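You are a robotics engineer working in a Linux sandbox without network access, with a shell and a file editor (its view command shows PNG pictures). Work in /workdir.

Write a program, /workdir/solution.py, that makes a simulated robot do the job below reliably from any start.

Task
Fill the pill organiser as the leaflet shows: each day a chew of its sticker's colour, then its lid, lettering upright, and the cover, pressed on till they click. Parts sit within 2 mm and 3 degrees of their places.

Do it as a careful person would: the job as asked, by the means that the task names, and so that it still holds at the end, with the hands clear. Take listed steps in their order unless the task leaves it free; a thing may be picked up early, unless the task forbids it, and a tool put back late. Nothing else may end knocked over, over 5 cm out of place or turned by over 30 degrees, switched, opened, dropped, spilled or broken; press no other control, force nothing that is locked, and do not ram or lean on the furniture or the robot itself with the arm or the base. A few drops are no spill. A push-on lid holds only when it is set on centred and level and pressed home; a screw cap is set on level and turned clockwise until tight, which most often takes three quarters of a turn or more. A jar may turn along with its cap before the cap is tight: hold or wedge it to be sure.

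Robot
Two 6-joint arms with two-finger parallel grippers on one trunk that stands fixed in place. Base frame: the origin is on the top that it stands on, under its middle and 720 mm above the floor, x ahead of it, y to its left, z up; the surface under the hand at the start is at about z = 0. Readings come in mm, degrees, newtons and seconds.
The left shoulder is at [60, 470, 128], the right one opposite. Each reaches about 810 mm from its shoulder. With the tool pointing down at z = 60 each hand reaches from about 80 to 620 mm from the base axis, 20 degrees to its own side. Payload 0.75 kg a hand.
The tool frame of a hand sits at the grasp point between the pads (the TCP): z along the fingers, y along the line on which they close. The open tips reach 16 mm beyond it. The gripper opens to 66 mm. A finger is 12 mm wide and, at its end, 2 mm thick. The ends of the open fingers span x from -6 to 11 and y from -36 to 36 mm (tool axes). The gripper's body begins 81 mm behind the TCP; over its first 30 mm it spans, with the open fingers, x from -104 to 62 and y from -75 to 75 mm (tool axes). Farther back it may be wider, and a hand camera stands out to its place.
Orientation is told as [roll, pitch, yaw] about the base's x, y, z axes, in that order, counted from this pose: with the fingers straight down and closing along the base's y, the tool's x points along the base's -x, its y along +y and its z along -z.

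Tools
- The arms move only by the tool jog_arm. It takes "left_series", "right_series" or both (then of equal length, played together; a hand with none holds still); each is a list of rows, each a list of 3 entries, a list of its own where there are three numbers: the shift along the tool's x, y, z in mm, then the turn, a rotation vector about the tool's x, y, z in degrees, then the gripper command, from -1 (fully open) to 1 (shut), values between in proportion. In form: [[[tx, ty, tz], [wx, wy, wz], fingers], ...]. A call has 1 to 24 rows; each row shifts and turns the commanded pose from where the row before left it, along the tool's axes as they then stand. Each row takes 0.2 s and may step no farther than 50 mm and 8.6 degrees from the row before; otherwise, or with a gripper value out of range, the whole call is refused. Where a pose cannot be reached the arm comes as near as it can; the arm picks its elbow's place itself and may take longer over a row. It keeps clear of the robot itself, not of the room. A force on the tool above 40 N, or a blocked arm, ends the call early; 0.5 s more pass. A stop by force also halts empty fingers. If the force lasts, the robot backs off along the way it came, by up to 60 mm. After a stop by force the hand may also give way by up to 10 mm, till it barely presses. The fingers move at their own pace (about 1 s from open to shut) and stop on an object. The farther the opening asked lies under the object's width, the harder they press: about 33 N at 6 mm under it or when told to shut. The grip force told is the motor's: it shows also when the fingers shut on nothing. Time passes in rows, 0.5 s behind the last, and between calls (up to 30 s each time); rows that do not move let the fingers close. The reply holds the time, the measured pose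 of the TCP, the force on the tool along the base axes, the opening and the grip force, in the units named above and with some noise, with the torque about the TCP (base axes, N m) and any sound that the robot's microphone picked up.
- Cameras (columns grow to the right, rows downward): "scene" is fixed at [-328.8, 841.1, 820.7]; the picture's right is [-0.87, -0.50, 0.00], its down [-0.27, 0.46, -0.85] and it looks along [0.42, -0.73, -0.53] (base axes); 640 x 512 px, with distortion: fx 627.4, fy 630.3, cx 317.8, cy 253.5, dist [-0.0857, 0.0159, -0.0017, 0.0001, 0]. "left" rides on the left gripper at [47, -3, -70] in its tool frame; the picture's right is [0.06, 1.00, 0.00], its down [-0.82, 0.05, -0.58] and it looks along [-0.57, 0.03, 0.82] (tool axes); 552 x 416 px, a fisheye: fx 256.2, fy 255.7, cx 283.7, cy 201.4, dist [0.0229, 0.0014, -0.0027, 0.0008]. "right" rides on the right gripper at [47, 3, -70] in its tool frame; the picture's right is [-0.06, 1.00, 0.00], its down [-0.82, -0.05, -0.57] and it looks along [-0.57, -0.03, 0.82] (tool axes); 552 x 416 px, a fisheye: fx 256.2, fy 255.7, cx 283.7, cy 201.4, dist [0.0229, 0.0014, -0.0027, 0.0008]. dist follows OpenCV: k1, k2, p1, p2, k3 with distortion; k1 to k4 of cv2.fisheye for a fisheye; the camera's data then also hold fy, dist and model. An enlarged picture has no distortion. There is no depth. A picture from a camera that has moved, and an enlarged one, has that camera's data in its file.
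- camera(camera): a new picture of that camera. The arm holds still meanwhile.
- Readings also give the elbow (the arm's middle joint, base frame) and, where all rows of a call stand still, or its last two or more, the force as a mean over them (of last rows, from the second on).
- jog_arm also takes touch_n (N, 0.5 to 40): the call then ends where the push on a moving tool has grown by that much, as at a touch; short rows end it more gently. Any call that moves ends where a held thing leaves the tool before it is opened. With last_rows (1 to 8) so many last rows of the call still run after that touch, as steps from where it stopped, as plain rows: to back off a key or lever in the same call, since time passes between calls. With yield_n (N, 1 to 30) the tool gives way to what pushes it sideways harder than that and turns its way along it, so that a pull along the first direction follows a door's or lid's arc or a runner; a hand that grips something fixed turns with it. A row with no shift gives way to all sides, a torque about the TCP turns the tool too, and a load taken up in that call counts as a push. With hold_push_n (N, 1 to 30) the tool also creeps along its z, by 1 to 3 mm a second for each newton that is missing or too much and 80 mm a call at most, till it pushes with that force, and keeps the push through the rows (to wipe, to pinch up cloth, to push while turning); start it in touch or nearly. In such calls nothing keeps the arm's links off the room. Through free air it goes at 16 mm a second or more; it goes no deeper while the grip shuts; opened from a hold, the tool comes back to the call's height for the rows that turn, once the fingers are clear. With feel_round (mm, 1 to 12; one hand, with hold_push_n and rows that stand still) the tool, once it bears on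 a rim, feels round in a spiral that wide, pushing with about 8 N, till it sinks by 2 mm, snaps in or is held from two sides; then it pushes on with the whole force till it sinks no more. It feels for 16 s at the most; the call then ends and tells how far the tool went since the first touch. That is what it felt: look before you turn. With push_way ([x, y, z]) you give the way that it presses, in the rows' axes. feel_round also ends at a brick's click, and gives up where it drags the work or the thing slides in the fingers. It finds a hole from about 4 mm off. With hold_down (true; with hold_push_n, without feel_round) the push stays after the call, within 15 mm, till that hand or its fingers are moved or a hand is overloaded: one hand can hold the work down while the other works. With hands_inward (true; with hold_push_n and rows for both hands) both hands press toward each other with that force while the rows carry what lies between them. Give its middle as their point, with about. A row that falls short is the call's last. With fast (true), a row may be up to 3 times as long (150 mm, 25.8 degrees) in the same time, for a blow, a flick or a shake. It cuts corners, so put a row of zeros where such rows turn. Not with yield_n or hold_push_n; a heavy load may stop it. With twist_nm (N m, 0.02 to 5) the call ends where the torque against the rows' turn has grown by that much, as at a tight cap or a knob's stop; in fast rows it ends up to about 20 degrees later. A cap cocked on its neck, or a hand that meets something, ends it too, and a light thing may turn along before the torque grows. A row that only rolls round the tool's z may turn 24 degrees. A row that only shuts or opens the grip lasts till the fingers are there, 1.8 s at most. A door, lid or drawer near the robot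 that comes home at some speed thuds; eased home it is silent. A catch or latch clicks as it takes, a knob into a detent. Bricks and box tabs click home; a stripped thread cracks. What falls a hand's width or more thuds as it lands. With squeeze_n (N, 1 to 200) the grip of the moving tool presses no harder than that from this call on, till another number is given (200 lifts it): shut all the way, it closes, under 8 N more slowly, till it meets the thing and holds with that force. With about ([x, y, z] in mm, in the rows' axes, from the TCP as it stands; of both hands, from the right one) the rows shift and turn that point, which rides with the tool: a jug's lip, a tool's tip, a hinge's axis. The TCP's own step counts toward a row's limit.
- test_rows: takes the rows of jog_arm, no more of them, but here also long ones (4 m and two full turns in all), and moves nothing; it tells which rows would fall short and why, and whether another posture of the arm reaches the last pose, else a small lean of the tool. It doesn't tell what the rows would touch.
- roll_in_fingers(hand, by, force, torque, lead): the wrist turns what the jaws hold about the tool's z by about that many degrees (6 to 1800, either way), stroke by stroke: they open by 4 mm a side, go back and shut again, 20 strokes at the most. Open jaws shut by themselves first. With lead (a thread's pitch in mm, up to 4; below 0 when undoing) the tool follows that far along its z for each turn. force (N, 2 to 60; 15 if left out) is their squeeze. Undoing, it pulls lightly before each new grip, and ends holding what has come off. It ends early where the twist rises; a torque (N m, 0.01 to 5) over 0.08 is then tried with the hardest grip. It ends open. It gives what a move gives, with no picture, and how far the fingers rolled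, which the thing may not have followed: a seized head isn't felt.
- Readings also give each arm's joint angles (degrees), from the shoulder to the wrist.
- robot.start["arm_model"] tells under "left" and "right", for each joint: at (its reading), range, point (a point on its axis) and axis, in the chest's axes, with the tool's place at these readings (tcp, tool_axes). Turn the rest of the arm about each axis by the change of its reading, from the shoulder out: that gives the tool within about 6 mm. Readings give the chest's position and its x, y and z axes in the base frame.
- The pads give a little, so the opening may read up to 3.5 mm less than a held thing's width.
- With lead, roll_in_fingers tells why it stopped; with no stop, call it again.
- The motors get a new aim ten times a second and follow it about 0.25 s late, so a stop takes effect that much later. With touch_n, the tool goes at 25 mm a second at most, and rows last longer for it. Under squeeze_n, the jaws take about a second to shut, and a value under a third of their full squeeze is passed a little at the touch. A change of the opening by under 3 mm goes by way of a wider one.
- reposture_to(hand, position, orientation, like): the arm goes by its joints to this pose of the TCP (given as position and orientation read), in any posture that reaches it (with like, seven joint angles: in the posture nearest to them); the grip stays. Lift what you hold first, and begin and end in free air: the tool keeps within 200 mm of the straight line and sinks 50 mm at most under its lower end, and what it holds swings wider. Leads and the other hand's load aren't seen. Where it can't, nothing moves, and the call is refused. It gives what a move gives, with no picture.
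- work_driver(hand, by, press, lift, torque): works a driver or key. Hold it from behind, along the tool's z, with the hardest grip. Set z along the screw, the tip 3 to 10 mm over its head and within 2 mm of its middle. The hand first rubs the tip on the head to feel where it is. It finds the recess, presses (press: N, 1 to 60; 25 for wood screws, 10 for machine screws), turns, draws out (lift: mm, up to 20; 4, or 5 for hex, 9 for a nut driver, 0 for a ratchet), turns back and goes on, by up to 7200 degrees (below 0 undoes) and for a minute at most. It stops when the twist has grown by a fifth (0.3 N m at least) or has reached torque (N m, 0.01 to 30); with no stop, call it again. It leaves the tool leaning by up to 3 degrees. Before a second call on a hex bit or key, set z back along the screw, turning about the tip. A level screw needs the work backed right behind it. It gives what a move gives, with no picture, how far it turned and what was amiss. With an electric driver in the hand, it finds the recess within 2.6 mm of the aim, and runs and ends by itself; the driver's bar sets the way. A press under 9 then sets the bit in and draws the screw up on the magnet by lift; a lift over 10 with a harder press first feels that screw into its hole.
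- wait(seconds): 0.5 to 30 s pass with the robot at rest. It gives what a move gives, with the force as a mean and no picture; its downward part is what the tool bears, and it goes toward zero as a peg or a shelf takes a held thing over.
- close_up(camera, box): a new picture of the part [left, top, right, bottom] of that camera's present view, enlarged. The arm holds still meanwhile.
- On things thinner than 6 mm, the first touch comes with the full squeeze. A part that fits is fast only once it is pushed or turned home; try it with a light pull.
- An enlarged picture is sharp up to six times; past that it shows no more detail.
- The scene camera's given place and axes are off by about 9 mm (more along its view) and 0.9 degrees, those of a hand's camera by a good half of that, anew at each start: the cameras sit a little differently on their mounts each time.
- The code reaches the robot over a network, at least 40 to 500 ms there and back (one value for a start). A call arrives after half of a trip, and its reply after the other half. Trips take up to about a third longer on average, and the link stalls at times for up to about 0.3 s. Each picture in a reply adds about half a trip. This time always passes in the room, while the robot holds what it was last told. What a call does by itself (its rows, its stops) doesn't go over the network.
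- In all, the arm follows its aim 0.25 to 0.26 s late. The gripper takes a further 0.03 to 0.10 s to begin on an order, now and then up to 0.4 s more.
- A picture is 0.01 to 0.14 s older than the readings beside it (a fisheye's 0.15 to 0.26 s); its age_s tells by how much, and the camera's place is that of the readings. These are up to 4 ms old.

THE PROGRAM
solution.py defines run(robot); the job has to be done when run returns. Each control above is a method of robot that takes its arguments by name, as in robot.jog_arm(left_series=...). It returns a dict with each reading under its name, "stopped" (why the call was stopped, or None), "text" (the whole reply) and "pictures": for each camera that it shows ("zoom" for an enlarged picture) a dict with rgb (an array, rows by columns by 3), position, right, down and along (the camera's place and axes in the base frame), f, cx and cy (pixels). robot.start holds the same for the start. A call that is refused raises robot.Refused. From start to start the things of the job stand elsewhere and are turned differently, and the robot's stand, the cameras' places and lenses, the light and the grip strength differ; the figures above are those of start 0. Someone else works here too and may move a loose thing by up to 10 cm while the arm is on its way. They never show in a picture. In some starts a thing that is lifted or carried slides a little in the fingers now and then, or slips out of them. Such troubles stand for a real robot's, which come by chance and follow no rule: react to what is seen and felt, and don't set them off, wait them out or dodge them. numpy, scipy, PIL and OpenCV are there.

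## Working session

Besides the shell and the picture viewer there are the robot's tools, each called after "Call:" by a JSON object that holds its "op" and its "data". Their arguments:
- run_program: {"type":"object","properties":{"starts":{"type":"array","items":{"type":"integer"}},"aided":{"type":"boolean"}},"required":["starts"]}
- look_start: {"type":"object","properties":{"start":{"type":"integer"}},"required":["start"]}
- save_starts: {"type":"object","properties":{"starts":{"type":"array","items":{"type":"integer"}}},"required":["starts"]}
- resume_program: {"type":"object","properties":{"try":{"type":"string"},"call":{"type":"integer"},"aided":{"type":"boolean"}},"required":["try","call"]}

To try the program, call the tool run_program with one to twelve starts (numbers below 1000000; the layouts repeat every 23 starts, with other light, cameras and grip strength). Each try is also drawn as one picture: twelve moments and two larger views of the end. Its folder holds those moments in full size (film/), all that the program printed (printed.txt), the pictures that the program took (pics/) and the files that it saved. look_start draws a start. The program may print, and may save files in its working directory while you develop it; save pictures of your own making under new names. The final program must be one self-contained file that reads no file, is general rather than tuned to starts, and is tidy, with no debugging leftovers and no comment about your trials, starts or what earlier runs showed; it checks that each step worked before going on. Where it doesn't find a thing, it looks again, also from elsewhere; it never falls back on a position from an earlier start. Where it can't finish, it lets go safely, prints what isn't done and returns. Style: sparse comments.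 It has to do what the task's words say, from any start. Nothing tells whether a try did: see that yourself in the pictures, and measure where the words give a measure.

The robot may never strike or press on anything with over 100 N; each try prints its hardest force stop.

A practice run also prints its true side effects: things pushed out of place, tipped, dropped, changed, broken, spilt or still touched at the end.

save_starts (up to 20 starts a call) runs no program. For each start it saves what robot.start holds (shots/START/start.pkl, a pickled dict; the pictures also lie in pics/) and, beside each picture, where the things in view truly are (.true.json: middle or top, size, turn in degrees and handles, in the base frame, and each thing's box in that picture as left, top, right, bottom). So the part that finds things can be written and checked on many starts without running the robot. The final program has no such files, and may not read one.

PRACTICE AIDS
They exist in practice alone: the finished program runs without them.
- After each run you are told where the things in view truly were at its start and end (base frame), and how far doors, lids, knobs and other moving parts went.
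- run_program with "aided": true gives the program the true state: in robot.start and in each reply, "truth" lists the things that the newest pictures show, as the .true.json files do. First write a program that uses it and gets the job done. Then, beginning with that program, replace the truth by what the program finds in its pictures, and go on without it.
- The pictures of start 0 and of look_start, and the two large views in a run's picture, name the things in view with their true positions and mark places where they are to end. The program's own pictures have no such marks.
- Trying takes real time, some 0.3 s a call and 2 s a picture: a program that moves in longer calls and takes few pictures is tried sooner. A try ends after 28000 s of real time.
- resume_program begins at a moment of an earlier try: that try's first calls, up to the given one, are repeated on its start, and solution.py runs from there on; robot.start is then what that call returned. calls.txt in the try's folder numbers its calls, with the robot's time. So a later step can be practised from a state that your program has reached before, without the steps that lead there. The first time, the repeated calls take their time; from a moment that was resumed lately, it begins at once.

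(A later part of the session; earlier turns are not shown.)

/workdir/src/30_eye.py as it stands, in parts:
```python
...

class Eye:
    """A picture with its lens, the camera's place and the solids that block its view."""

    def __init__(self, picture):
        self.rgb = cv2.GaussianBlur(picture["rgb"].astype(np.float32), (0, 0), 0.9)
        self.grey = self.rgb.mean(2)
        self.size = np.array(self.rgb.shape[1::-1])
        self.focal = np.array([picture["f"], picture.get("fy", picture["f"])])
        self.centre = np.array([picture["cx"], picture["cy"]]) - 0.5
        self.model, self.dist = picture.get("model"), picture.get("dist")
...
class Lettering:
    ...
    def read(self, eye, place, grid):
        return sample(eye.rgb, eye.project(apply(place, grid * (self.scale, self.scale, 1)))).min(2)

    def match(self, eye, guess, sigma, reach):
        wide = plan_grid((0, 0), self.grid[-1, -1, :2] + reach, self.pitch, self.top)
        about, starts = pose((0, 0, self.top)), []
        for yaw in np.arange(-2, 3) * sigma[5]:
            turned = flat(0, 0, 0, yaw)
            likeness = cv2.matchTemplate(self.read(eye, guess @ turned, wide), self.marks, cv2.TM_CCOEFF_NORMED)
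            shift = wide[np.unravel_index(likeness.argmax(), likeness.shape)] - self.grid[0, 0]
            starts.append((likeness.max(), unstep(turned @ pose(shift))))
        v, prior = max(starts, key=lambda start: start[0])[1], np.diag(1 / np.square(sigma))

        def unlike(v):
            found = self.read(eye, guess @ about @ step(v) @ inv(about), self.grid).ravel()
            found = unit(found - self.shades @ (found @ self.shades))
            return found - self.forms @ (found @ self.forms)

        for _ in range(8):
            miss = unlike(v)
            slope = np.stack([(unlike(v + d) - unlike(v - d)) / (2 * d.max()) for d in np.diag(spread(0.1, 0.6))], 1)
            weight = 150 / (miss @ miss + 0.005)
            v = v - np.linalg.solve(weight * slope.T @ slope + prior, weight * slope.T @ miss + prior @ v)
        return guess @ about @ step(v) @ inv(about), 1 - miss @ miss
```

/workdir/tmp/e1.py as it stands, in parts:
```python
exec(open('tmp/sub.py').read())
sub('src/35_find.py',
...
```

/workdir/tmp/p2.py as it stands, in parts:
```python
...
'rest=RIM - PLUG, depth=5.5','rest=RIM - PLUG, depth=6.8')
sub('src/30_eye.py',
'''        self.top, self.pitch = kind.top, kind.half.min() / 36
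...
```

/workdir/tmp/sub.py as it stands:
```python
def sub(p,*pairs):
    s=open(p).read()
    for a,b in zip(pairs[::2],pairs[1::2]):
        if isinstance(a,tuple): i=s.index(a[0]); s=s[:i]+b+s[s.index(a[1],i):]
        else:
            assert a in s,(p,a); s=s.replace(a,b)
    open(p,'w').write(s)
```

```bash
cd /workdir && cat src/10_geom.py src/20_shapes.py
```

```text
"""Fills the weekly pill organiser: a chew for each day, the seven lids, then the clear cover.

Lengths are in mm, angles in radians, poses are 4 x 4 matrices. Every part is found with the hand
cameras and placed by comparing it with the organiser in one and the same picture.
"""
import collections
import contextlib
import itertools

import cv2
import numpy as np
from scipy import ndimage
from scipy.spatial.transform import Rotation

DEG = np.pi / 180
DOWN = np.diag([-1.0, 1.0, -1.0])
DAYS = ["Monday", "Tuesday", "Wednesday", "Thursday", "Friday", "Saturday", "Sunday"]


class Trouble(Exception):
    """A step did not work out."""


class Stop(Trouble):
    """The robot ended a move early."""


class Impasse(Exception):
    """The job cannot be taken further."""


# ---------------------------------------------------------------- poses

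def turn(vector):
    return cv2.Rodrigues(np.array(vector, float))[0]


def pose(place=(0, 0, 0), axes=None):
    T = np.eye(4)
    T[:3, 3] = place
    if axes is not None:
        T[:3, :3] = axes
    return T


def flat(x, y, z=0.0, yaw=0.0):
    return pose((x, y, z), turn((0, 0, yaw)))


def inv(T):
    return pose(-T[:3, :3].T @ T[:3, 3], T[:3, :3].T)


def apply(T, points):
    return np.asarray(points, float) @ T[:3, :3].T + T[:3, 3]


def step(v):
    return pose(v[:3], turn(v[3:]))


def unstep(T):
    return np.r_[T[:3, 3], Rotation.from_matrix(T[:3, :3]).as_rotvec()]


def raised(T, height):
    return pose((0, 0, height)) @ T


def heading(T):
    return np.arctan2(T[1, 0] - T[0, 1], T[0, 0] + T[1, 1])


def levelled(T):
    return flat(*T[:3, 3], heading(T))


def wrap(angle, period=2 * np.pi):
    return (angle + period / 2) % period - period / 2


def apart(a, b):
    return np.linalg.norm((a - b)[:2, 3]), abs(wrap(heading(a) - heading(b)))


def unit(v):
    return v / (np.linalg.norm(v, axis=-1, keepdims=True) + 1e-12)


def square_up(axes):
    u, _, v = np.linalg.svd(np.array(axes, float).T)
    return u @ v


def spread(shift, angle):
    """Standard deviations of a pose, given in mm and degrees."""
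    return np.r_[np.broadcast_to(shift, 3), np.broadcast_to(angle, 3) * DEG]


# ---------------------------------------------------------------- shapes
# An edge point is a row of: place (3), tangent (3), outward normal (3), sign of the outward step
# in brightness, weight, channel. A solid is six planes (outward normal, distance).

BRIGHT, TINT = 0, 1
TIP = np.array([4.2, 0.0, 16.0])
BODY = np.array([*itertools.product((-104, -50, 10, 62), (-75, -25, 25, 75), (-81, -120)), (70, -20, -55), (70, 20, -55)])
CELL_X, PITCH, FLOOR, RIM, SHOULDER = 12.0, 36.0, 9.0, 35.0, 23.0
CHEW_TOP, PLUG, LID_TOP, COVER_TOP = 14.0, 6.0, 15.0, 25.0
BAR = (9.1, -20.7, -17.6, 15.4)


def cell_y(day):
    return (3 - day) * PITCH


def sticker(day):
    return np.array([-29.6, cell_y(day) - 11.5, 17.0])


def block(x0, x1, y0, y1, z0, z1):
    return np.c_[np.vstack([np.eye(3), -np.eye(3)]), [x1, y1, z1, -x0, -y0, -z0]][None]


def carried(T, solids, grow=0.0):
    normal = solids[..., :3] @ T[:3, :3].T
    return np.concatenate([normal, (solids[..., 3] + normal @ T[:3, 3] + grow)[..., None]], -1)


def hidden(points, eye, solids):
    if len(points) > 8000:
        return np.concatenate([hidden(some, eye, solids) for some in np.array_split(points, 8)])
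    found = np.zeros(len(points), bool)
    for solid in solids:
        way, room = (eye - points) @ solid[:, :3].T, solid[:, 3] - points @ solid[:, :3].T
        at = room / np.where(np.abs(way) < 1e-9, 1e-9, way)
        found |= np.where(way >= -1e-9, at, 1).min(1).clip(None, 1) > np.where(way < -1e-9, at, 0).max(1).clip(0)
    return found


def clearance(points, solids):
    gaps = points[..., 2]
    for solid in solids:
        gaps = np.minimum(gaps, (points @ solid[:, :3].T - solid[:, 3]).max(-1))
    return gaps


def vertices(blocks, inset=0.0):
    return np.array([point for sides in blocks[..., 3] - inset for point in itertools.product(*zip(sides[:3], -sides[3:]))])


def line(a, b, out, gap, trim=1.5):
    a, b = np.array(a, float), np.array(b, float)
    length = np.linalg.norm(b - a)
    along = (b - a) / length
    at = np.linspace(trim, length - trim, max(2, int(length / gap)))
    return np.c_[a + at[:, None] * along, np.tile(np.r_[along, out], (len(at), 1))]


def frame(x0, x1, y0, y1, z, gap, trim=1.5):
    return np.vstack([line((x0, y0, z), (x1, y0, z), (0, -1, 0), gap, trim),
                      line((x1, y0, z), (x1, y1, z), (1, 0, 0), gap, trim),
                      line((x0, y1, z), (x1, y1, z), (0, 1, 0), gap, trim),
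                      line((x0, y0, z), (x0, y1, z), (-1, 0, 0), gap, trim)])


def tagged(edges, sign, weight=1.0, channel=BRIGHT):
    return np.c_[edges, np.tile([sign, weight, channel], (len(edges), 1))]


def facing_away(edges, eye):
    return edges[((eye - edges[:, :3]) * edges[:, 6:9]).sum(1) < 0]


def outline(half, z0, z1, radius, eye, gap):
    core = np.r_[half, (z1 - z0) / 2] - radius
    middle = np.array([0, 0, (z0 + z1) / 2])
    found = [np.zeros((0, 9))]
    for k, a, b in itertools.product(range(3), (1, -1), (1, -1)):
        along, one, two = np.eye(3)[k], a * np.eye(3)[k - 1], b * np.eye(3)[k - 2]
        corner = middle + (one + two) * core
        view = eye - corner
        view -= along * (view @ along)
        side, sine = unit(np.cross(along, view)), radius / max(radius, np.linalg.norm(view))
        for way in (side, -side):
            out = way * np.sqrt(1 - sine ** 2) + unit(view) * sine
            if out @ one >= 0 and out @ two >= 0:
                at = corner + radius * out
                found.append(line(at - along * core, at + along * core, out, gap, 0.5))
    return np.vstack(found)


def finger_edges(gap):
    found = []
    for side in (1, -1):
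        mirror, y = np.array([1, side, 1]), gap / 2 - 0.1
        for start, way, length, out in (((9.2, y + 1.7, 16), (0.2, 0.444, -1), 38, (1, 0, 0)),
                                        ((9.2, y, 16), (-1, 0, 0), 10, (0, -1, 0)),
                                        ((-0.8, y, 16), (-0.358, 0.1, -1), 48, (0, -1, 0))):
            a = np.array(start) * mirror
            found.append(line(a, a + length * np.array(way) * mirror, np.array(out) * mirror, 1.5))
    return tagged(np.vstack(found), 1)


def finger_solids(gap):
    y = gap / 2
    planes = np.array([(1, 0, 0.2, 12.4), (-1, 0, 0.358, 6.5), (0, 1, 0.444, y + 8.8),
                       (0, -1, -0.1, -y - 1.6), (0, 0, 1, 16), (0, 0, -1, 40)])
    planes /= np.linalg.norm(planes[:, :3], axis=1)[:, None]
    one = np.vstack([planes[None], block(-28, 29, y + 5, y + 26, -85, -34)])
    return np.vstack([one, one * [1, -1, 1, 1]])


TIERS = ((-47, 47, 139, 15), (-16, 40, 132, SHOULDER), (-12, 36, 128, RIM))
ORGANISER = np.vstack([block(x0, x1, -y, y, 0, top) for x0, x1, y, top in TIERS])
# The same with its cells hollow.
WALLS = np.vstack([block(*plan, 0, top) for x0, x1, y, top in TIERS
                   for plan in ((x0, -8, -y, y), (32, x1, -y, y), (x0, x1, 124, y), (x0, x1, -y, -124))]
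                  + [block(-8, 32, y - 2, y + 2, 0, RIM) for y in cell_y(np.arange(6) + 0.5)]
                  + [block(-8, 32, -124, 124, 0, FLOOR)])


def hand_points(opening):
    fingers = [(x, side * (opening / 2 + out), 16 - up) for side in (1, -1) for up in (0, 6, 11, 15, 28, 48)
               for x in (-0.8 - 0.358 * up, 4.2, 9.2 + 0.2 * up) for out in (0, 1.7 + 0.444 * up)]
    return np.vstack([fingers, BODY])


def in_sight(edges, eye):
    return edges[~hidden(edges[:, :3], eye, carried(np.eye(4), ORGANISER, -0.1))]


def strip_edges(eye):
    angle = np.arange(20) * np.pi / 10
    ring, strip = np.c_[np.cos(angle), np.sin(angle), 0 * angle], frame(-40, -16, -132, 132, 16, 3)
    found = [tagged(np.c_[sticker(day) + 4.72 * ring, np.cross([0, 0, 1], ring), ring], 1) for day in range(7)]
    return in_sight(np.vstack(found + [tagged(facing_away(strip[strip[:, 6] < 1], eye), -1, 0.5)]), eye)


def organiser_edges(eye):
    gap, shoulder = np.clip(eye[2] / 110, 1.2, 2.5), frame(-16, 40, -132, 132, SHOULDER, 3)
    found = [tagged(frame(-8, 32, cell_y(day) - 16, cell_y(day) + 16, RIM, gap), 1) for day in range(7)]
    found += [tagged(frame(-12, 36, -128, 128, RIM, gap), -1, 0.4),
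              tagged(facing_away(shoulder[shoulder[:, 6] > -1], eye), -1, 0.5),
              tagged(facing_away(frame(-47, 47, -139, 139, 15, 4), eye), 1, 0.2)]
    return np.vstack([strip_edges(eye), in_sight(np.vstack(found), eye)])


def chew_edges(eye):
    rim = outline((9.07, 9.07), 0, CHEW_TOP, 2.0, eye, 0.6)
    edges = tagged(rim, -1, 1, TINT)
    edges[edges[:, 2] < 2, 10] = 0.4
    return edges


def lid_edges(eye):
    cap = outline((17, 24), PLUG, LID_TOP, 1.2, eye, 1.0)
    near = frame(-16.4, 16.4, -23.4, 23.4, LID_TOP - 0.2, 1.0, 2.5)
    near = near[((eye - near[:, :3]) * near[:, 6:9]).sum(1) > 0]
    bar = frame(-BAR[0], BAR[0], BAR[1], BAR[2], BAR[3], 0.8, 0.6)
    return np.vstack([tagged(cap[cap[:, 2] > PLUG + 1.3], -1, 1, TINT), tagged(near, -1, 0.15), tagged(bar, 1, 0.8, TINT)])


def cover_edges(eye):
    edges = tagged(outline((132, 28), 0, COVER_TOP, 0.5, eye, 1.5), -1, 1, TINT)
    edges[edges[:, 2] < 2, 10] = 0.4
    return edges


def corners(half, top, margin=0.0):
    return np.array(list(itertools.product((-1, 1), (-1, 1), (0, 1)))) * [half[0] + margin, half[1] + margin, top]


def patch(x, y, z, count=9):
    return np.array(list(itertools.product(np.linspace(*x, count), np.linspace(*y, count), [z])))


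class Kind:
    """A sort of part, standing on z = 0 of its frame. To seat it, the fingers close along its y."""

    def __init__(self, name, half, top, solid, edges, turns, hues, rest, depth, squeeze, lean):
        self.name, self.half, self.top, self.solid, self.edges = name, np.array(half), top, solid, edges
        self.turns, self.hues, self.rest, self.pivot = turns, hues, rest, np.array([0, 0, top - 2])
        self.depth, self.squeeze, self.lean = depth, squeeze, lean
        self.middle, self.size = vertices(solid[:1]).mean(0), np.ptp(vertices(solid[:1]), axis=0)

    def alike(self, place):
        return [place @ flat(0, 0, 0, 2 * np.pi * k / self.turns) for k in range(self.turns)]

    def seat(self, day):
        return flat(CELL_X, cell_y(day), self.rest, -np.pi / 2)


CHEW = Kind("chew", (9, 9), CHEW_TOP, block(-9, 9, -9, 9, 0, CHEW_TOP), chew_edges, turns=4,
            hues={"pink": 340, "brown": 17, "green": 103},
            rest=FLOOR, depth=3.6, squeeze=5, lean=(0, 8))
LID = Kind("lid", (17, 24), LID_TOP,
           np.vstack([block(-17, 17, -24, 24, PLUG, LID_TOP), block(-15.6, 15.6, -19.6, 19.6, 0, PLUG)]),
           lid_edges, turns=1, hues=dict(zip(DAYS, (2, 25, 51, 126, 181, 222, 273))),
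           rest=RIM - PLUG, depth=6.8, squeeze=25, lean=(-15, 22))
COVER = Kind("cover", (132, 28), COVER_TOP, block(-132, 132, -28, 28, 0, COVER_TOP), cover_edges, turns=1, hues={},
             rest=SHOULDER, depth=12, squeeze=30, lean=(-30, 30))
COVER_ENDS = np.vstack([patch((x, x), (-20, 20), COVER_TOP, 2) for x in (-140, 140)])
```

```bash
cd /workdir && python3 - <<'E'
exec(open('tmp/sub.py').read())
sub('src/30_eye.py',
'''class Eye:
''','''def detail(image):
    return image - cv2.GaussianBlur(image, (0, 0), 6)


class Eye:
''',
'''            likeness = cv2.matchTemplate(self.read(eye, guess @ turned, wide), self.marks, cv2.TM_CCOEFF_NORMED)
''','''            seen = self.read(eye, guess @ turned, wide)
            likeness = cv2.matchTemplate(detail(seen), detail(self.marks), cv2.TM_CCOEFF_NORMED)
''')
E
grep -n "detail" src/*.py; cat src/*.py > solution.py; python3 -m py_compile solution.py; python3 -m pyflakes solution.py; awk 'length>128' solution.py | wc -l; wc -l solution.py; cp solution.py old/solution_057.py
```

```text
src/30_eye.py:8:def detail(image):
src/30_eye.py:169:            likeness = cv2.matchTemplate(detail(seen), detail(self.marks), cv2.TM_CCOEFF_NORMED)
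0
2138 solution.py
python3.13: No module named pyflakes
```

Call:
{"op": "run_program", "data": {"starts": [111,112,113,114,115,116,117,118,119,120]}}

```text
start 111: the program ran to its end; ended at 1159 s after 772 calls; force stops 0; side effects: none; picture: runs/057_start111/film.png
truly, at the start (base frame, mm): calcium chew middle [200.0, -63.0, 7.0], turned 62.0 degrees; iron chew middle [333.0, 108.0, 7.0], turned 8.0 degrees; calcium chew middle [296.0, 187.0, 7.0], turned 42.0 degrees; zinc chew middle [132.0, 33.0, 7.0], turned -12.0 degrees; iron chew middle [213.0, 127.0, 7.0], turned 174.0 degrees; calcium chew middle [238.0, 174.0, 7.0], turned -47.0 degrees; zinc chew middle [242.0, 80.0, 7.0], turned 114.0 degrees; monday lid middle [509.0, -396.0, 8.0], turned -32.0 degrees; tuesday lid middle [450.0, -523.0, 8.0], turned 0.0 degrees; wednesday lid middle [186.0, -192.0, 8.0], turned 173.0 degrees; thursday lid middle [304.0, -331.0, 8.0], turned -81.0 degrees; friday lid middle [454.0, -312.0, 8.0], turned 90.0 degrees; saturday lid middle [268.0, -425.0, 8.0], turned 117.0 degrees; sunday lid middle [360.0, -440.0, 8.0], turned 161.0 degrees; organiser cover middle [425.0, -129.0, 13.0], turned -97.0 degrees; pill organiser middle [318.0, -90.0, 20.0], turned -90.0 degrees
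truly, at the end (base frame, mm): calcium chew middle [331.0, 18.0, 16.0], turned -171.0 degrees; calcium chew middle [331.0, -162.0, 16.0], turned -180.0 degrees; zinc chew middle [332.0, -197.0, 16.0], turned 91.0 degrees; monday lid middle [331.0, 18.0, 37.0], turned -90.0 degrees; tuesday lid middle [331.0, -18.0, 37.0], turned -90.0 degrees; wednesday lid middle [331.0, -54.0, 37.0], turned -90.0 degrees; thursday lid middle [331.0, -90.0, 37.0], turned -90.0 degrees; friday lid middle [331.0, -126.0, 37.0], turned -90.0 degrees; saturday lid middle [331.0, -162.0, 37.0], turned -90.0 degrees; sunday lid middle [331.0, -198.0, 37.0], turned -90.0 degrees; organiser cover middle [331.0, -90.0, 35.0], turned -90.0 degrees; price ticket middle [230.0, 392.0, 29.0], turned -90.0 degrees; lane divider middle [377.0, 443.0, 30.0], turned -90.0 degrees; lane divider middle [377.0, 407.0, 30.0], turned -90.0 degrees; price ticket middle [230.0, 480.0, 29.0], turned -90.0 degrees; lane divider middle [377.0, 479.0, 30.0], turned -90.0 degrees
The organiser is filled and closed.

start 112: the program ran to its end; ended at 1290 s after 800 calls; force stops 0; side effects: none; picture: runs/057_start112/film.png
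truly, at the start (base frame, mm): calcium chew middle [115.0, -74.0, 7.0], turned -77.0 degrees; iron chew middle [329.0, 226.0, 7.0], turned 106.0 degrees; calcium chew middle [221.0, 5.0, 7.0], turned 101.0 degrees; zinc chew middle [228.0, 62.0, 7.0], turned 64.0 degrees; iron chew middle [403.0, 89.0, 7.0], turned 172.0 degrees; calcium chew middle [136.0, 81.0, 7.0], turned 175.0 degrees; zinc chew middle [278.0, 94.0, 7.0], turned 79.0 degrees; monday lid middle [407.0, -407.0, 8.0], turned 167.0 degrees; tuesday lid middle [292.0, -323.0, 8.0], turned 65.0 degrees; wednesday lid middle [169.0, -133.0, 8.0], turned 12.0 degrees; thursday lid middle [195.0, -218.0, 8.0], turned -90.0 degrees; friday lid middle [232.0, -63.0, 8.0], turned 1.0 degrees; saturday lid middle [155.0, -18.0, 8.0], turned -47.0 degrees; sunday lid middle [110.0, -334.0, 8.0], turned 4.0 degrees; organiser cover middle [442.0, -115.0, 13.0], turned -90.0 degrees; pill organiser middle [318.0, -90.0, 20.0], turned -90.0 degrees
truly, at the end (base frame, mm): calcium chew middle [331.0, -160.0, 16.0], turned 0.0 degrees; iron chew middle [330.0, -125.0, 16.0], turned 180.0 degrees; zinc chew middle [331.0, -198.0, 16.0], turned 90.0 degrees; monday lid middle [331.0, 19.0, 37.0], turned -90.0 degrees; tuesday lid middle [331.0, -17.0, 37.0], turned -90.0 degrees; wednesday lid middle [331.0, -53.0, 37.0], turned -90.0 degrees; thursday lid middle [331.0, -89.0, 37.0], turned -90.0 degrees; friday lid middle [331.0, -125.0, 37.0], turned -90.0 degrees; saturday lid middle [331.0, -161.0, 37.0], turned -90.0 degrees; sunday lid middle [331.0, -197.0, 37.0], turned -90.0 degrees; organiser cover middle [331.0, -89.0, 35.0], turned -90.0 degrees; price ticket middle [230.0, 392.0, 29.0],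 turned -90.0 degrees; lane divider middle [377.0, 371.0, 30.0], turned -90.0 degrees; ticket holder middle [230.0, 392.0, 8.0], turned -90.0 degrees; price ticket middle [230.0, 304.0, 29.0], turned -90.0 degrees; pill organiser middle [319.0, -89.0, 20.0], turned -90.0 degrees
The organiser is filled and closed.

start 113: the program ran to its end; ended at 1202 s after 621 calls; force stops 0; side effects: none; picture: runs/057_start113/film.png
truly, at the start (base frame, mm): calcium chew middle [30.0, 186.0, 7.0], turned 38.0 degrees; iron chew middle [164.0, 135.0, 7.0], turned 33.0 degrees; calcium chew middle [236.0, 182.0, 7.0], turned -70.0 degrees; zinc chew middle [368.0, 55.0, 7.0], turned -121.0 degrees; iron chew middle [222.0, 246.0, 7.0], turned 173.0 degrees; calcium chew middle [144.0, -59.0, 7.0], turned -116.0 degrees; zinc chew middle [200.0, 289.0, 7.0], turned -41.0 degrees; monday lid middle [328.0, -483.0, 8.0], turned 33.0 degrees; tuesday lid middle [531.0, -305.0, 8.0], turned -59.0 degrees; wednesday lid middle [318.0, -243.0, 8.0], turned -7.0 degrees; thursday lid middle [159.0, -120.0, 8.0], turned -133.0 degrees; friday lid middle [134.0, 71.0, 8.0], turned -69.0 degrees; saturday lid middle [195.0, -247.0, 8.0], turned -68.0 degrees; sunday lid middle [50.0, -290.0, 8.0], turned 99.0 degrees; organiser cover middle [414.0, -108.0, 13.0], turned -104.0 degrees; pill organiser middle [268.0, -40.0, 20.0], turned -90.0 degrees
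truly, at the end (base frame, mm): calcium chew middle [281.0, -111.0, 16.0], turned 89.0 degrees; iron chew middle [281.0, -74.0, 16.0], turned 180.0 degrees; calcium chew middle [281.0, 69.0, 16.0], turned 89.0 degrees; zinc chew middle [281.0, -147.0, 16.0], turned 89.0 degrees; zinc chew middle [282.0, -39.0, 16.0], turned -90.0 degrees; monday lid middle [281.0, 69.0, 37.0], turned -90.0 degrees; tuesday lid middle [281.0, 33.0, 37.0], turned -89.0 degrees; wednesday lid middle [281.0, -3.0, 37.0], turned -90.0 degrees; thursday lid middle [281.0, -39.0, 37.0], turned -90.0 degrees; friday lid middle [281.0, -75.0, 37.0], turned -90.0 degrees; saturday lid middle [281.0, -111.0, 37.0], turned -90.0 degrees; sunday lid middle [281.0, -147.0, 37.0], turned -90.0 degrees; organiser cover middle [281.0, -39.0, 35.0], turned -90.0 degrees; lane divider middle [327.0, 421.0, 30.0], turned -90.0 degrees; lane divider middle [327.0, 457.0, 30.0], turned -90.0 degrees; lane divider middle [327.0, 493.0, 30.0], turned -90.0 degrees
The organiser is filled and closed.

start 114: the program ran to its end; ended at 981 s after 673 calls; force stops 0; side effects: none; picture: runs/057_start114/film.png
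truly, at the start (base frame, mm): calcium chew middle [85.0, 9.0, 7.0], turned 26.0 degrees; iron chew middle [306.0, 260.0, 7.0], turned 24.0 degrees; calcium chew middle [56.0, 244.0, 7.0], turned -13.0 degrees; zinc chew middle [124.0, -32.0, 7.0], turned 119.0 degrees; iron chew middle [130.0, 22.0, 7.0], turned 152.0 degrees; calcium chew middle [157.0, 133.0, 7.0], turned -64.0 degrees; zinc chew middle [319.0, 126.0, 7.0], turned -32.0 degrees; monday lid middle [146.0, -298.0, 8.0], turned 127.0 degrees; tuesday lid middle [93.0, -141.0, 8.0], turned -179.0 degrees; wednesday lid middle [326.0, -356.0, 8.0], turned 26.0 degrees; thursday lid middle [159.0, -142.0, 8.0], turned -80.0 degrees; friday lid middle [384.0, -442.0, 8.0], turned -15.0 degrees; saturday lid middle [279.0, -453.0, 8.0], turned -108.0 degrees; sunday lid middle [393.0, -183.0, 8.0], turned -76.0 degrees; organiser cover middle [392.0, 8.0, 13.0], turned -91.0 degrees; lane divider middle [327.0, 457.0, 30.0], turned -90.0 degrees
truly, at the end (base frame, mm): iron chew middle [281.0, 33.0, 16.0], turned 0.0 degrees; calcium chew middle [279.0, 69.0, 16.0], turned 0.0 degrees; zinc chew middle [281.0, -38.0, 16.0], turned 180.0 degrees; monday lid middle [281.0, 69.0, 37.0], turned -90.0 degrees; tuesday lid middle [281.0, 33.0, 37.0], turned -90.0 degrees; wednesday lid middle [281.0, -3.0, 37.0], turned -90.0 degrees; thursday lid middle [281.0, -39.0, 37.0], turned -90.0 degrees; friday lid middle [281.0, -75.0, 37.0], turned -90.0 degrees; saturday lid middle [281.0, -111.0, 37.0], turned -90.0 degrees; sunday lid middle [281.0, -147.0, 37.0], turned -90.0 degrees; organiser cover middle [281.0, -39.0, 35.0], turned -90.0 degrees; lane divider middle [327.0, 421.0, 30.0], turned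 -90.0 degrees; lane divider middle [327.0, 457.0, 30.0], turned -90.0 degrees; lane divider middle [327.0, 493.0, 30.0], turned -90.0 degrees; price ticket middle [180.0, 442.0, 29.0], turned -90.0 degrees; lane divider middle [327.0, 529.0, 30.0], turned -90.0 degrees
The organiser is filled and closed.

start 115: the program ran to its end; ended at 917 s after 593 calls; force stops 0; side effects: none; picture: runs/057_start115/film.png
truly, at the start (base frame, mm): calcium chew middle [345.0, 181.0, 7.0], turned -69.0 degrees; iron chew middle [140.0, 135.0, 7.0], turned -126.0 degrees; calcium chew middle [183.0, -38.0, 7.0], turned -140.0 degrees; zinc chew middle [352.0, 103.0, 7.0], turned -167.0 degrees; iron chew middle [348.0, 287.0, 7.0], turned -123.0 degrees; calcium chew middle [226.0, 66.0, 7.0], turned 55.0 degrees; zinc chew middle [80.0, -60.0, 7.0], turned -177.0 degrees; monday lid middle [256.0, -294.0, 8.0], turned 91.0 degrees; tuesday lid middle [434.0, -341.0, 8.0], turned -75.0 degrees; wednesday lid middle [562.0, -345.0, 8.0], turned 71.0 degrees; thursday lid middle [157.0, -145.0, 8.0], turned 151.0 degrees; friday lid middle [350.0, -343.0, 8.0], turned 74.0 degrees; saturday lid middle [256.0, -513.0, 8.0], turned 51.0 degrees; sunday lid middle [232.0, -186.0, 8.0], turned -5.0 degrees; organiser cover middle [452.0, -57.0, 13.0], turned -78.0 degrees; lane divider middle [377.0, 479.0, 30.0], turned -90.0 degrees
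truly, at the end (base frame, mm): zinc chew middle [329.0, -199.0, 16.0], turned 180.0 degrees; monday lid middle [329.0, 18.0, 37.0], turned -89.0 degrees; tuesday lid middle [329.0, -18.0, 37.0], turned -90.0 degrees; wednesday lid middle [329.0, -54.0, 37.0], turned -90.0 degrees; thursday lid middle [329.0, -90.0, 37.0], turned -90.0 degrees; friday lid middle [330.0, -126.0, 37.0], turned -90.0 degrees; saturday lid middle [330.0, -162.0, 37.0], turned -90.0 degrees; sunday lid middle [330.0, -198.0, 37.0], turned -90.0 degrees; organiser cover middle [329.0, -90.0, 35.0], turned -90.0 degrees; lane divider middle [377.0, 407.0, 30.0], turned -90.0 degrees; lane divider middle [377.0, 443.0, 30.0], turned -90.0 degrees; price ticket middle [230.0, 480.0, 29.0], turned -90.0 degrees; lane divider middle [377.0, 479.0, 30.0], turned -90.0 degrees; ticket holder middle [230.0, 392.0, 8.0], turned -90.0 degrees; divider holder middle [377.0, 425.0, 10.0], turned -90.0 degrees; price ticket middle [230.0, 304.0, 29.0], turned -90.0 degrees
The organiser is filled and closed.

start 116: the program ran to its end; ended at 1237 s after 760 calls; force stops 0; side effects: none; picture: runs/057_start116/film.png
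truly, at the start (base frame, mm): calcium chew middle [414.0, 141.0, 7.0], turned 129.0 degrees; iron chew middle [479.0, 79.0, 7.0], turned -35.0 degrees; calcium chew middle [250.0, 106.0, 7.0], turned 116.0 degrees; zinc chew middle [328.0, 137.0, 7.0], turned -13.0 degrees; iron chew middle [298.0, 90.0, 7.0], turned 137.0 degrees; calcium chew middle [164.0, 64.0, 7.0], turned -97.0 degrees; zinc chew middle [283.0, 249.0, 7.0], turned -161.0 degrees; tuesday lid middle [203.0, -277.0, 8.0], turned 90.0 degrees; wednesday lid middle [403.0, -488.0, 8.0], turned -127.0 degrees; thursday lid middle [366.0, -322.0, 8.0], turned 23.0 degrees; friday lid middle [122.0, -92.0, 8.0], turned -55.0 degrees; saturday lid middle [264.0, -370.0, 8.0], turned -128.0 degrees; sunday lid middle [188.0, -446.0, 8.0], turned -122.0 degrees; organiser cover middle [463.0, -138.0, 13.0], turned -82.0 degrees; pill organiser middle [318.0, -90.0, 20.0], turned -90.0 degrees; leaflet middle [643.0, -73.0, 133.0], turned -93.0 degrees
truly, at the end (base frame, mm): zinc chew middle [333.0, -197.0, 16.0], turned -89.0 degrees; monday lid middle [330.0, 19.0, 37.0], turned -90.0 degrees; tuesday lid middle [330.0, -17.0, 37.0], turned -90.0 degrees; wednesday lid middle [331.0, -53.0, 37.0], turned -89.0 degrees; thursday lid middle [331.0, -89.0, 37.0], turned -90.0 degrees; friday lid middle [331.0, -125.0, 37.0], turned -89.0 degrees; saturday lid middle [331.0, -161.0, 37.0], turned -90.0 degrees; sunday lid middle [331.0, -197.0, 37.0], turned -90.0 degrees; organiser cover middle [331.0, -89.0, 35.0], turned -90.0 degrees; price ticket middle [230.0, 392.0, 29.0], turned -90.0 degrees; lane divider middle [377.0, 443.0, 30.0], turned -90.0 degrees; lane divider middle [377.0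, 407.0, 30.0], turned -90.0 degrees; price ticket middle [230.0, 480.0, 29.0], turned -90.0 degrees; lane divider middle [377.0, 479.0, 30.0], turned -90.0 degrees; lane divider middle [377.0, 371.0, 30.0], turned -90.0 degrees; ticket holder middle [230.0, 392.0, 8.0], turned -90.0 degrees
The organiser is filled and closed.

start 117: the program ran to its end; ended at 1092 s after 673 calls; force stops 0; side effects: none; picture: runs/057_start117/film.png
truly, at the start (base frame, mm): calcium chew middle [246.0, 137.0, 7.0], turned -3.0 degrees; iron chew middle [294.0, 158.0, 7.0], turned -96.0 degrees; calcium chew middle [308.0, 197.0, 7.0], turned 26.0 degrees; zinc chew middle [339.0, 330.0, 7.0], turned 6.0 degrees; iron chew middle [236.0, -122.0, 7.0], turned -12.0 degrees; calcium chew middle [514.0, -148.0, 7.0], turned -178.0 degrees; zinc chew middle [185.0, 18.0, 7.0], turned -40.0 degrees; monday lid middle [367.0, -299.0, 8.0], turned 111.0 degrees; tuesday lid middle [402.0, -482.0, 8.0], turned 71.0 degrees; wednesday lid middle [455.0, -291.0, 8.0], turned -171.0 degrees; thursday lid middle [352.0, -405.0, 8.0], turned -37.0 degrees; friday lid middle [120.0, -287.0, 8.0], turned -179.0 degrees; saturday lid middle [186.0, -157.0, 8.0], turned -91.0 degrees; sunday lid middle [90.0, -170.0, 8.0], turned -12.0 degrees; organiser cover middle [426.0, -88.0, 13.0], turned -91.0 degrees; pill organiser middle [318.0, -40.0, 20.0], turned -90.0 degrees
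truly, at the end (base frame, mm): zinc chew middle [330.0, -40.0, 16.0], turned 180.0 degrees; iron chew middle [329.0, -75.0, 16.0], turned 0.0 degrees; monday lid middle [329.0, 69.0, 37.0], turned -90.0 degrees; tuesday lid middle [329.0, 33.0, 37.0], turned -90.0 degrees; wednesday lid middle [329.0, -3.0, 37.0], turned -90.0 degrees; thursday lid middle [329.0, -39.0, 37.0], turned -90.0 degrees; friday lid middle [329.0, -75.0, 37.0], turned -90.0 degrees; saturday lid middle [329.0, -111.0, 37.0], turned -90.0 degrees; sunday lid middle [329.0, -147.0, 37.0], turned -90.0 degrees; organiser cover middle [329.0, -39.0, 35.0], turned -90.0 degrees; price ticket middle [230.0, 442.0, 29.0], turned -90.0 degrees; lane divider middle [377.0, 421.0, 30.0], turned -90.0 degrees; lane divider middle [377.0, 457.0, 30.0], turned -90.0 degrees; price ticket middle [230.0, 354.0, 29.0], turned -90.0 degrees; lane divider middle [377.0, 493.0, 30.0], turned -90.0 degrees; ticket holder middle [230.0, 442.0, 8.0], turned -90.0 degrees
The organiser is filled and closed.

start 118: the program ran to its end; ended at 1062 s after 615 calls; force stops 0; side effects: none; picture: runs/057_start118/film.png
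truly, at the start (base frame, mm): calcium chew middle [474.0, 75.0, 7.0], turned -106.0 degrees; iron chew middle [278.0, 166.0, 7.0], turned 156.0 degrees; calcium chew middle [282.0, 105.0, 7.0], turned 42.0 degrees; zinc chew middle [195.0, 193.0, 7.0], turned 18.0 degrees; iron chew middle [118.0, 1.0, 7.0], turned 18.0 degrees; calcium chew middle [504.0, 22.0, 7.0], turned -105.0 degrees; zinc chew middle [208.0, -129.0, 7.0], turned 134.0 degrees; monday lid middle [287.0, -445.0, 8.0], turned 38.0 degrees; tuesday lid middle [278.0, -355.0, 8.0], turned 165.0 degrees; wednesday lid middle [153.0, -63.0, 8.0], turned 161.0 degrees; thursday lid middle [376.0, -288.0, 8.0], turned 21.0 degrees; friday lid middle [382.0, -420.0, 8.0], turned -81.0 degrees; saturday lid middle [518.0, -270.0, 8.0], turned -88.0 degrees; sunday lid middle [195.0, -190.0, 8.0], turned -145.0 degrees; organiser cover middle [433.0, -96.0, 13.0], turned -95.0 degrees; pill organiser middle [318.0, -90.0, 20.0], turned -90.0 degrees
truly, at the end (base frame, mm): zinc chew middle [331.0, -196.0, 16.0], turned -90.0 degrees; monday lid middle [331.0, 19.0, 37.0], turned -90.0 degrees; tuesday lid middle [331.0, -17.0, 37.0], turned -90.0 degrees; wednesday lid middle [331.0, -53.0, 37.0], turned -90.0 degrees; thursday lid middle [331.0, -89.0, 37.0], turned -90.0 degrees; friday lid middle [331.0, -125.0, 37.0], turned -90.0 degrees; saturday lid middle [331.0, -161.0, 37.0], turned -90.0 degrees; sunday lid middle [331.0, -197.0, 37.0], turned -90.0 degrees; organiser cover middle [331.0, -89.0, 35.0], turned -90.0 degrees; price ticket middle [230.0, 392.0, 29.0], turned -90.0 degrees; lane divider middle [377.0, 443.0, 30.0], turned -90.0 degrees; lane divider middle [377.0, 407.0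, 30.0], turned -90.0 degrees; price ticket middle [230.0, 480.0, 29.0], turned -90.0 degrees; lane divider middle [377.0, 479.0, 30.0], turned -90.0 degrees; lane divider middle [377.0, 371.0, 30.0], turned -90.0 degrees; ticket holder middle [230.0, 392.0, 8.0], turned -90.0 degrees
The organiser is filled and closed.

start 119: the program ran to its end; ended at 1000 s after 557 calls; force stops 0; side effects: none; picture: runs/057_start119/film.png
truly, at the start (base frame, mm): calcium chew middle [514.0, -114.0, 7.0], turned 87.0 degrees; iron chew middle [329.0, 243.0, 7.0], turned 84.0 degrees; calcium chew middle [133.0, 218.0, 7.0], turned 46.0 degrees; zinc chew middle [98.0, 8.0, 7.0], turned 39.0 degrees; iron chew middle [516.0, 91.0, 7.0], turned 157.0 degrees; calcium chew middle [362.0, 113.0, 7.0], turned -111.0 degrees; zinc chew middle [373.0, 232.0, 7.0], turned 35.0 degrees; monday lid middle [313.0, -416.0, 8.0], turned 71.0 degrees; tuesday lid middle [57.0, -342.0, 8.0], turned -156.0 degrees; wednesday lid middle [464.0, -286.0, 8.0], turned 86.0 degrees; thursday lid middle [427.0, -473.0, 8.0], turned 118.0 degrees; friday lid middle [210.0, -48.0, 8.0], turned -156.0 degrees; saturday lid middle [345.0, -299.0, 8.0], turned -173.0 degrees; sunday lid middle [191.0, -310.0, 8.0], turned -132.0 degrees; organiser cover middle [435.0, -68.0, 13.0], turned -84.0 degrees; pill organiser middle [318.0, -90.0, 20.0], turned -90.0 degrees
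truly, at the end (base frame, mm): calcium chew middle [330.0, -162.0, 16.0], turned -1.0 degrees; iron chew middle [331.0, -18.0, 16.0], turned 180.0 degrees; calcium chew middle [330.0, -54.0, 16.0], turned 180.0 degrees; zinc chew middle [330.0, -90.0, 16.0], turned 180.0 degrees; iron chew middle [329.0, -127.0, 16.0], turned 180.0 degrees; zinc chew middle [330.0, -198.0, 16.0], turned -90.0 degrees; monday lid middle [330.0, 18.0, 37.0], turned -90.0 degrees; tuesday lid middle [57.0, -342.0, 8.0], turned -156.0 degrees; wednesday lid middle [464.0, -286.0, 8.0], turned 86.0 degrees; thursday lid middle [427.0, -473.0, 8.0], turned 118.0 degrees; friday lid middle [210.0, -48.0, 8.0], turned -156.0 degrees; saturday lid middle [345.0, -299.0, 8.0], turned -173.0 degrees; sunday lid middle [191.0, -310.0, 8.0], turned -132.0 degrees; organiser cover middle [435.0, -68.0, 13.0], turned -84.0 degrees; price ticket middle [230.0, 392.0, 29.0], turned -90.0 degrees; lane divider middle [377.0, 407.0, 30.0], turned -90.0 degrees
Stopped: too many tries at one step have failed
Not done: Tuesday's lid; Wednesday's lid; Thursday's lid; Friday's lid; Saturday's lid; Sunday's lid; the cover

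start 120: the program ran to its end; ended at 1140 s after 684 calls; force stops 0; side effects: none; picture: runs/057_start120/film.png
truly, at the start (base frame, mm): calcium chew middle [250.0, 147.0, 7.0], turned -35.0 degrees; iron chew middle [162.0, 39.0, 7.0], turned 28.0 degrees; calcium chew middle [350.0, 143.0, 7.0], turned -3.0 degrees; zinc chew middle [331.0, 233.0, 7.0], turned 1.0 degrees; iron chew middle [141.0, 102.0, 7.0], turned -106.0 degrees; calcium chew middle [251.0, -161.0, 7.0], turned -175.0 degrees; zinc chew middle [385.0, 41.0, 7.0], turned 74.0 degrees; monday lid middle [410.0, -471.0, 8.0], turned -52.0 degrees; tuesday lid middle [406.0, -537.0, 8.0], turned -92.0 degrees; wednesday lid middle [429.0, -182.0, 8.0], turned 92.0 degrees; thursday lid middle [441.0, -120.0, 8.0], turned -81.0 degrees; friday lid middle [274.0, -377.0, 8.0], turned 103.0 degrees; saturday lid middle [318.0, -448.0, 8.0], turned 35.0 degrees; sunday lid middle [440.0, -244.0, 8.0], turned 99.0 degrees; organiser cover middle [161.0, -140.0, 13.0], turned 91.0 degrees; price ticket middle [230.0, 254.0, 29.0], turned -90.0 degrees
truly, at the end (base frame, mm): zinc chew middle [331.0, -247.0, 16.0], turned 90.0 degrees; monday lid middle [331.0, -31.0, 37.0], turned -90.0 degrees; tuesday lid middle [331.0, -67.0, 37.0], turned -90.0 degrees; wednesday lid middle [331.0, -103.0, 37.0], turned -90.0 degrees; thursday lid middle [331.0, -139.0, 37.0], turned -90.0 degrees; friday lid middle [331.0, -175.0, 37.0], turned -90.0 degrees; saturday lid middle [331.0, -211.0, 37.0], turned -90.0 degrees; sunday lid middle [331.0, -247.0, 37.0], turned -90.0 degrees; organiser cover middle [331.0, -139.0, 35.0], turned 90.0 degrees; price ticket middle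 [230.0, 430.0, 29.0], turned -90.0 degrees; lane divider middle [377.0, 429.0, 30.0], turned -90.0 degrees; lane divider middle [377.0, 393.0, 30.0], turned -90.0 degrees; price ticket middle [230.0, 342.0, 29.0], turned -90.0 degrees; lane divider middle [377.0, 357.0, 30.0], turned -90.0 degrees; lane divider middle [377.0, 321.0, 30.0], turned -90.0 degrees; ticket holder middle [230.0, 342.0, 8.0], turned -90.0 degrees
The organiser is filled and closed.
```

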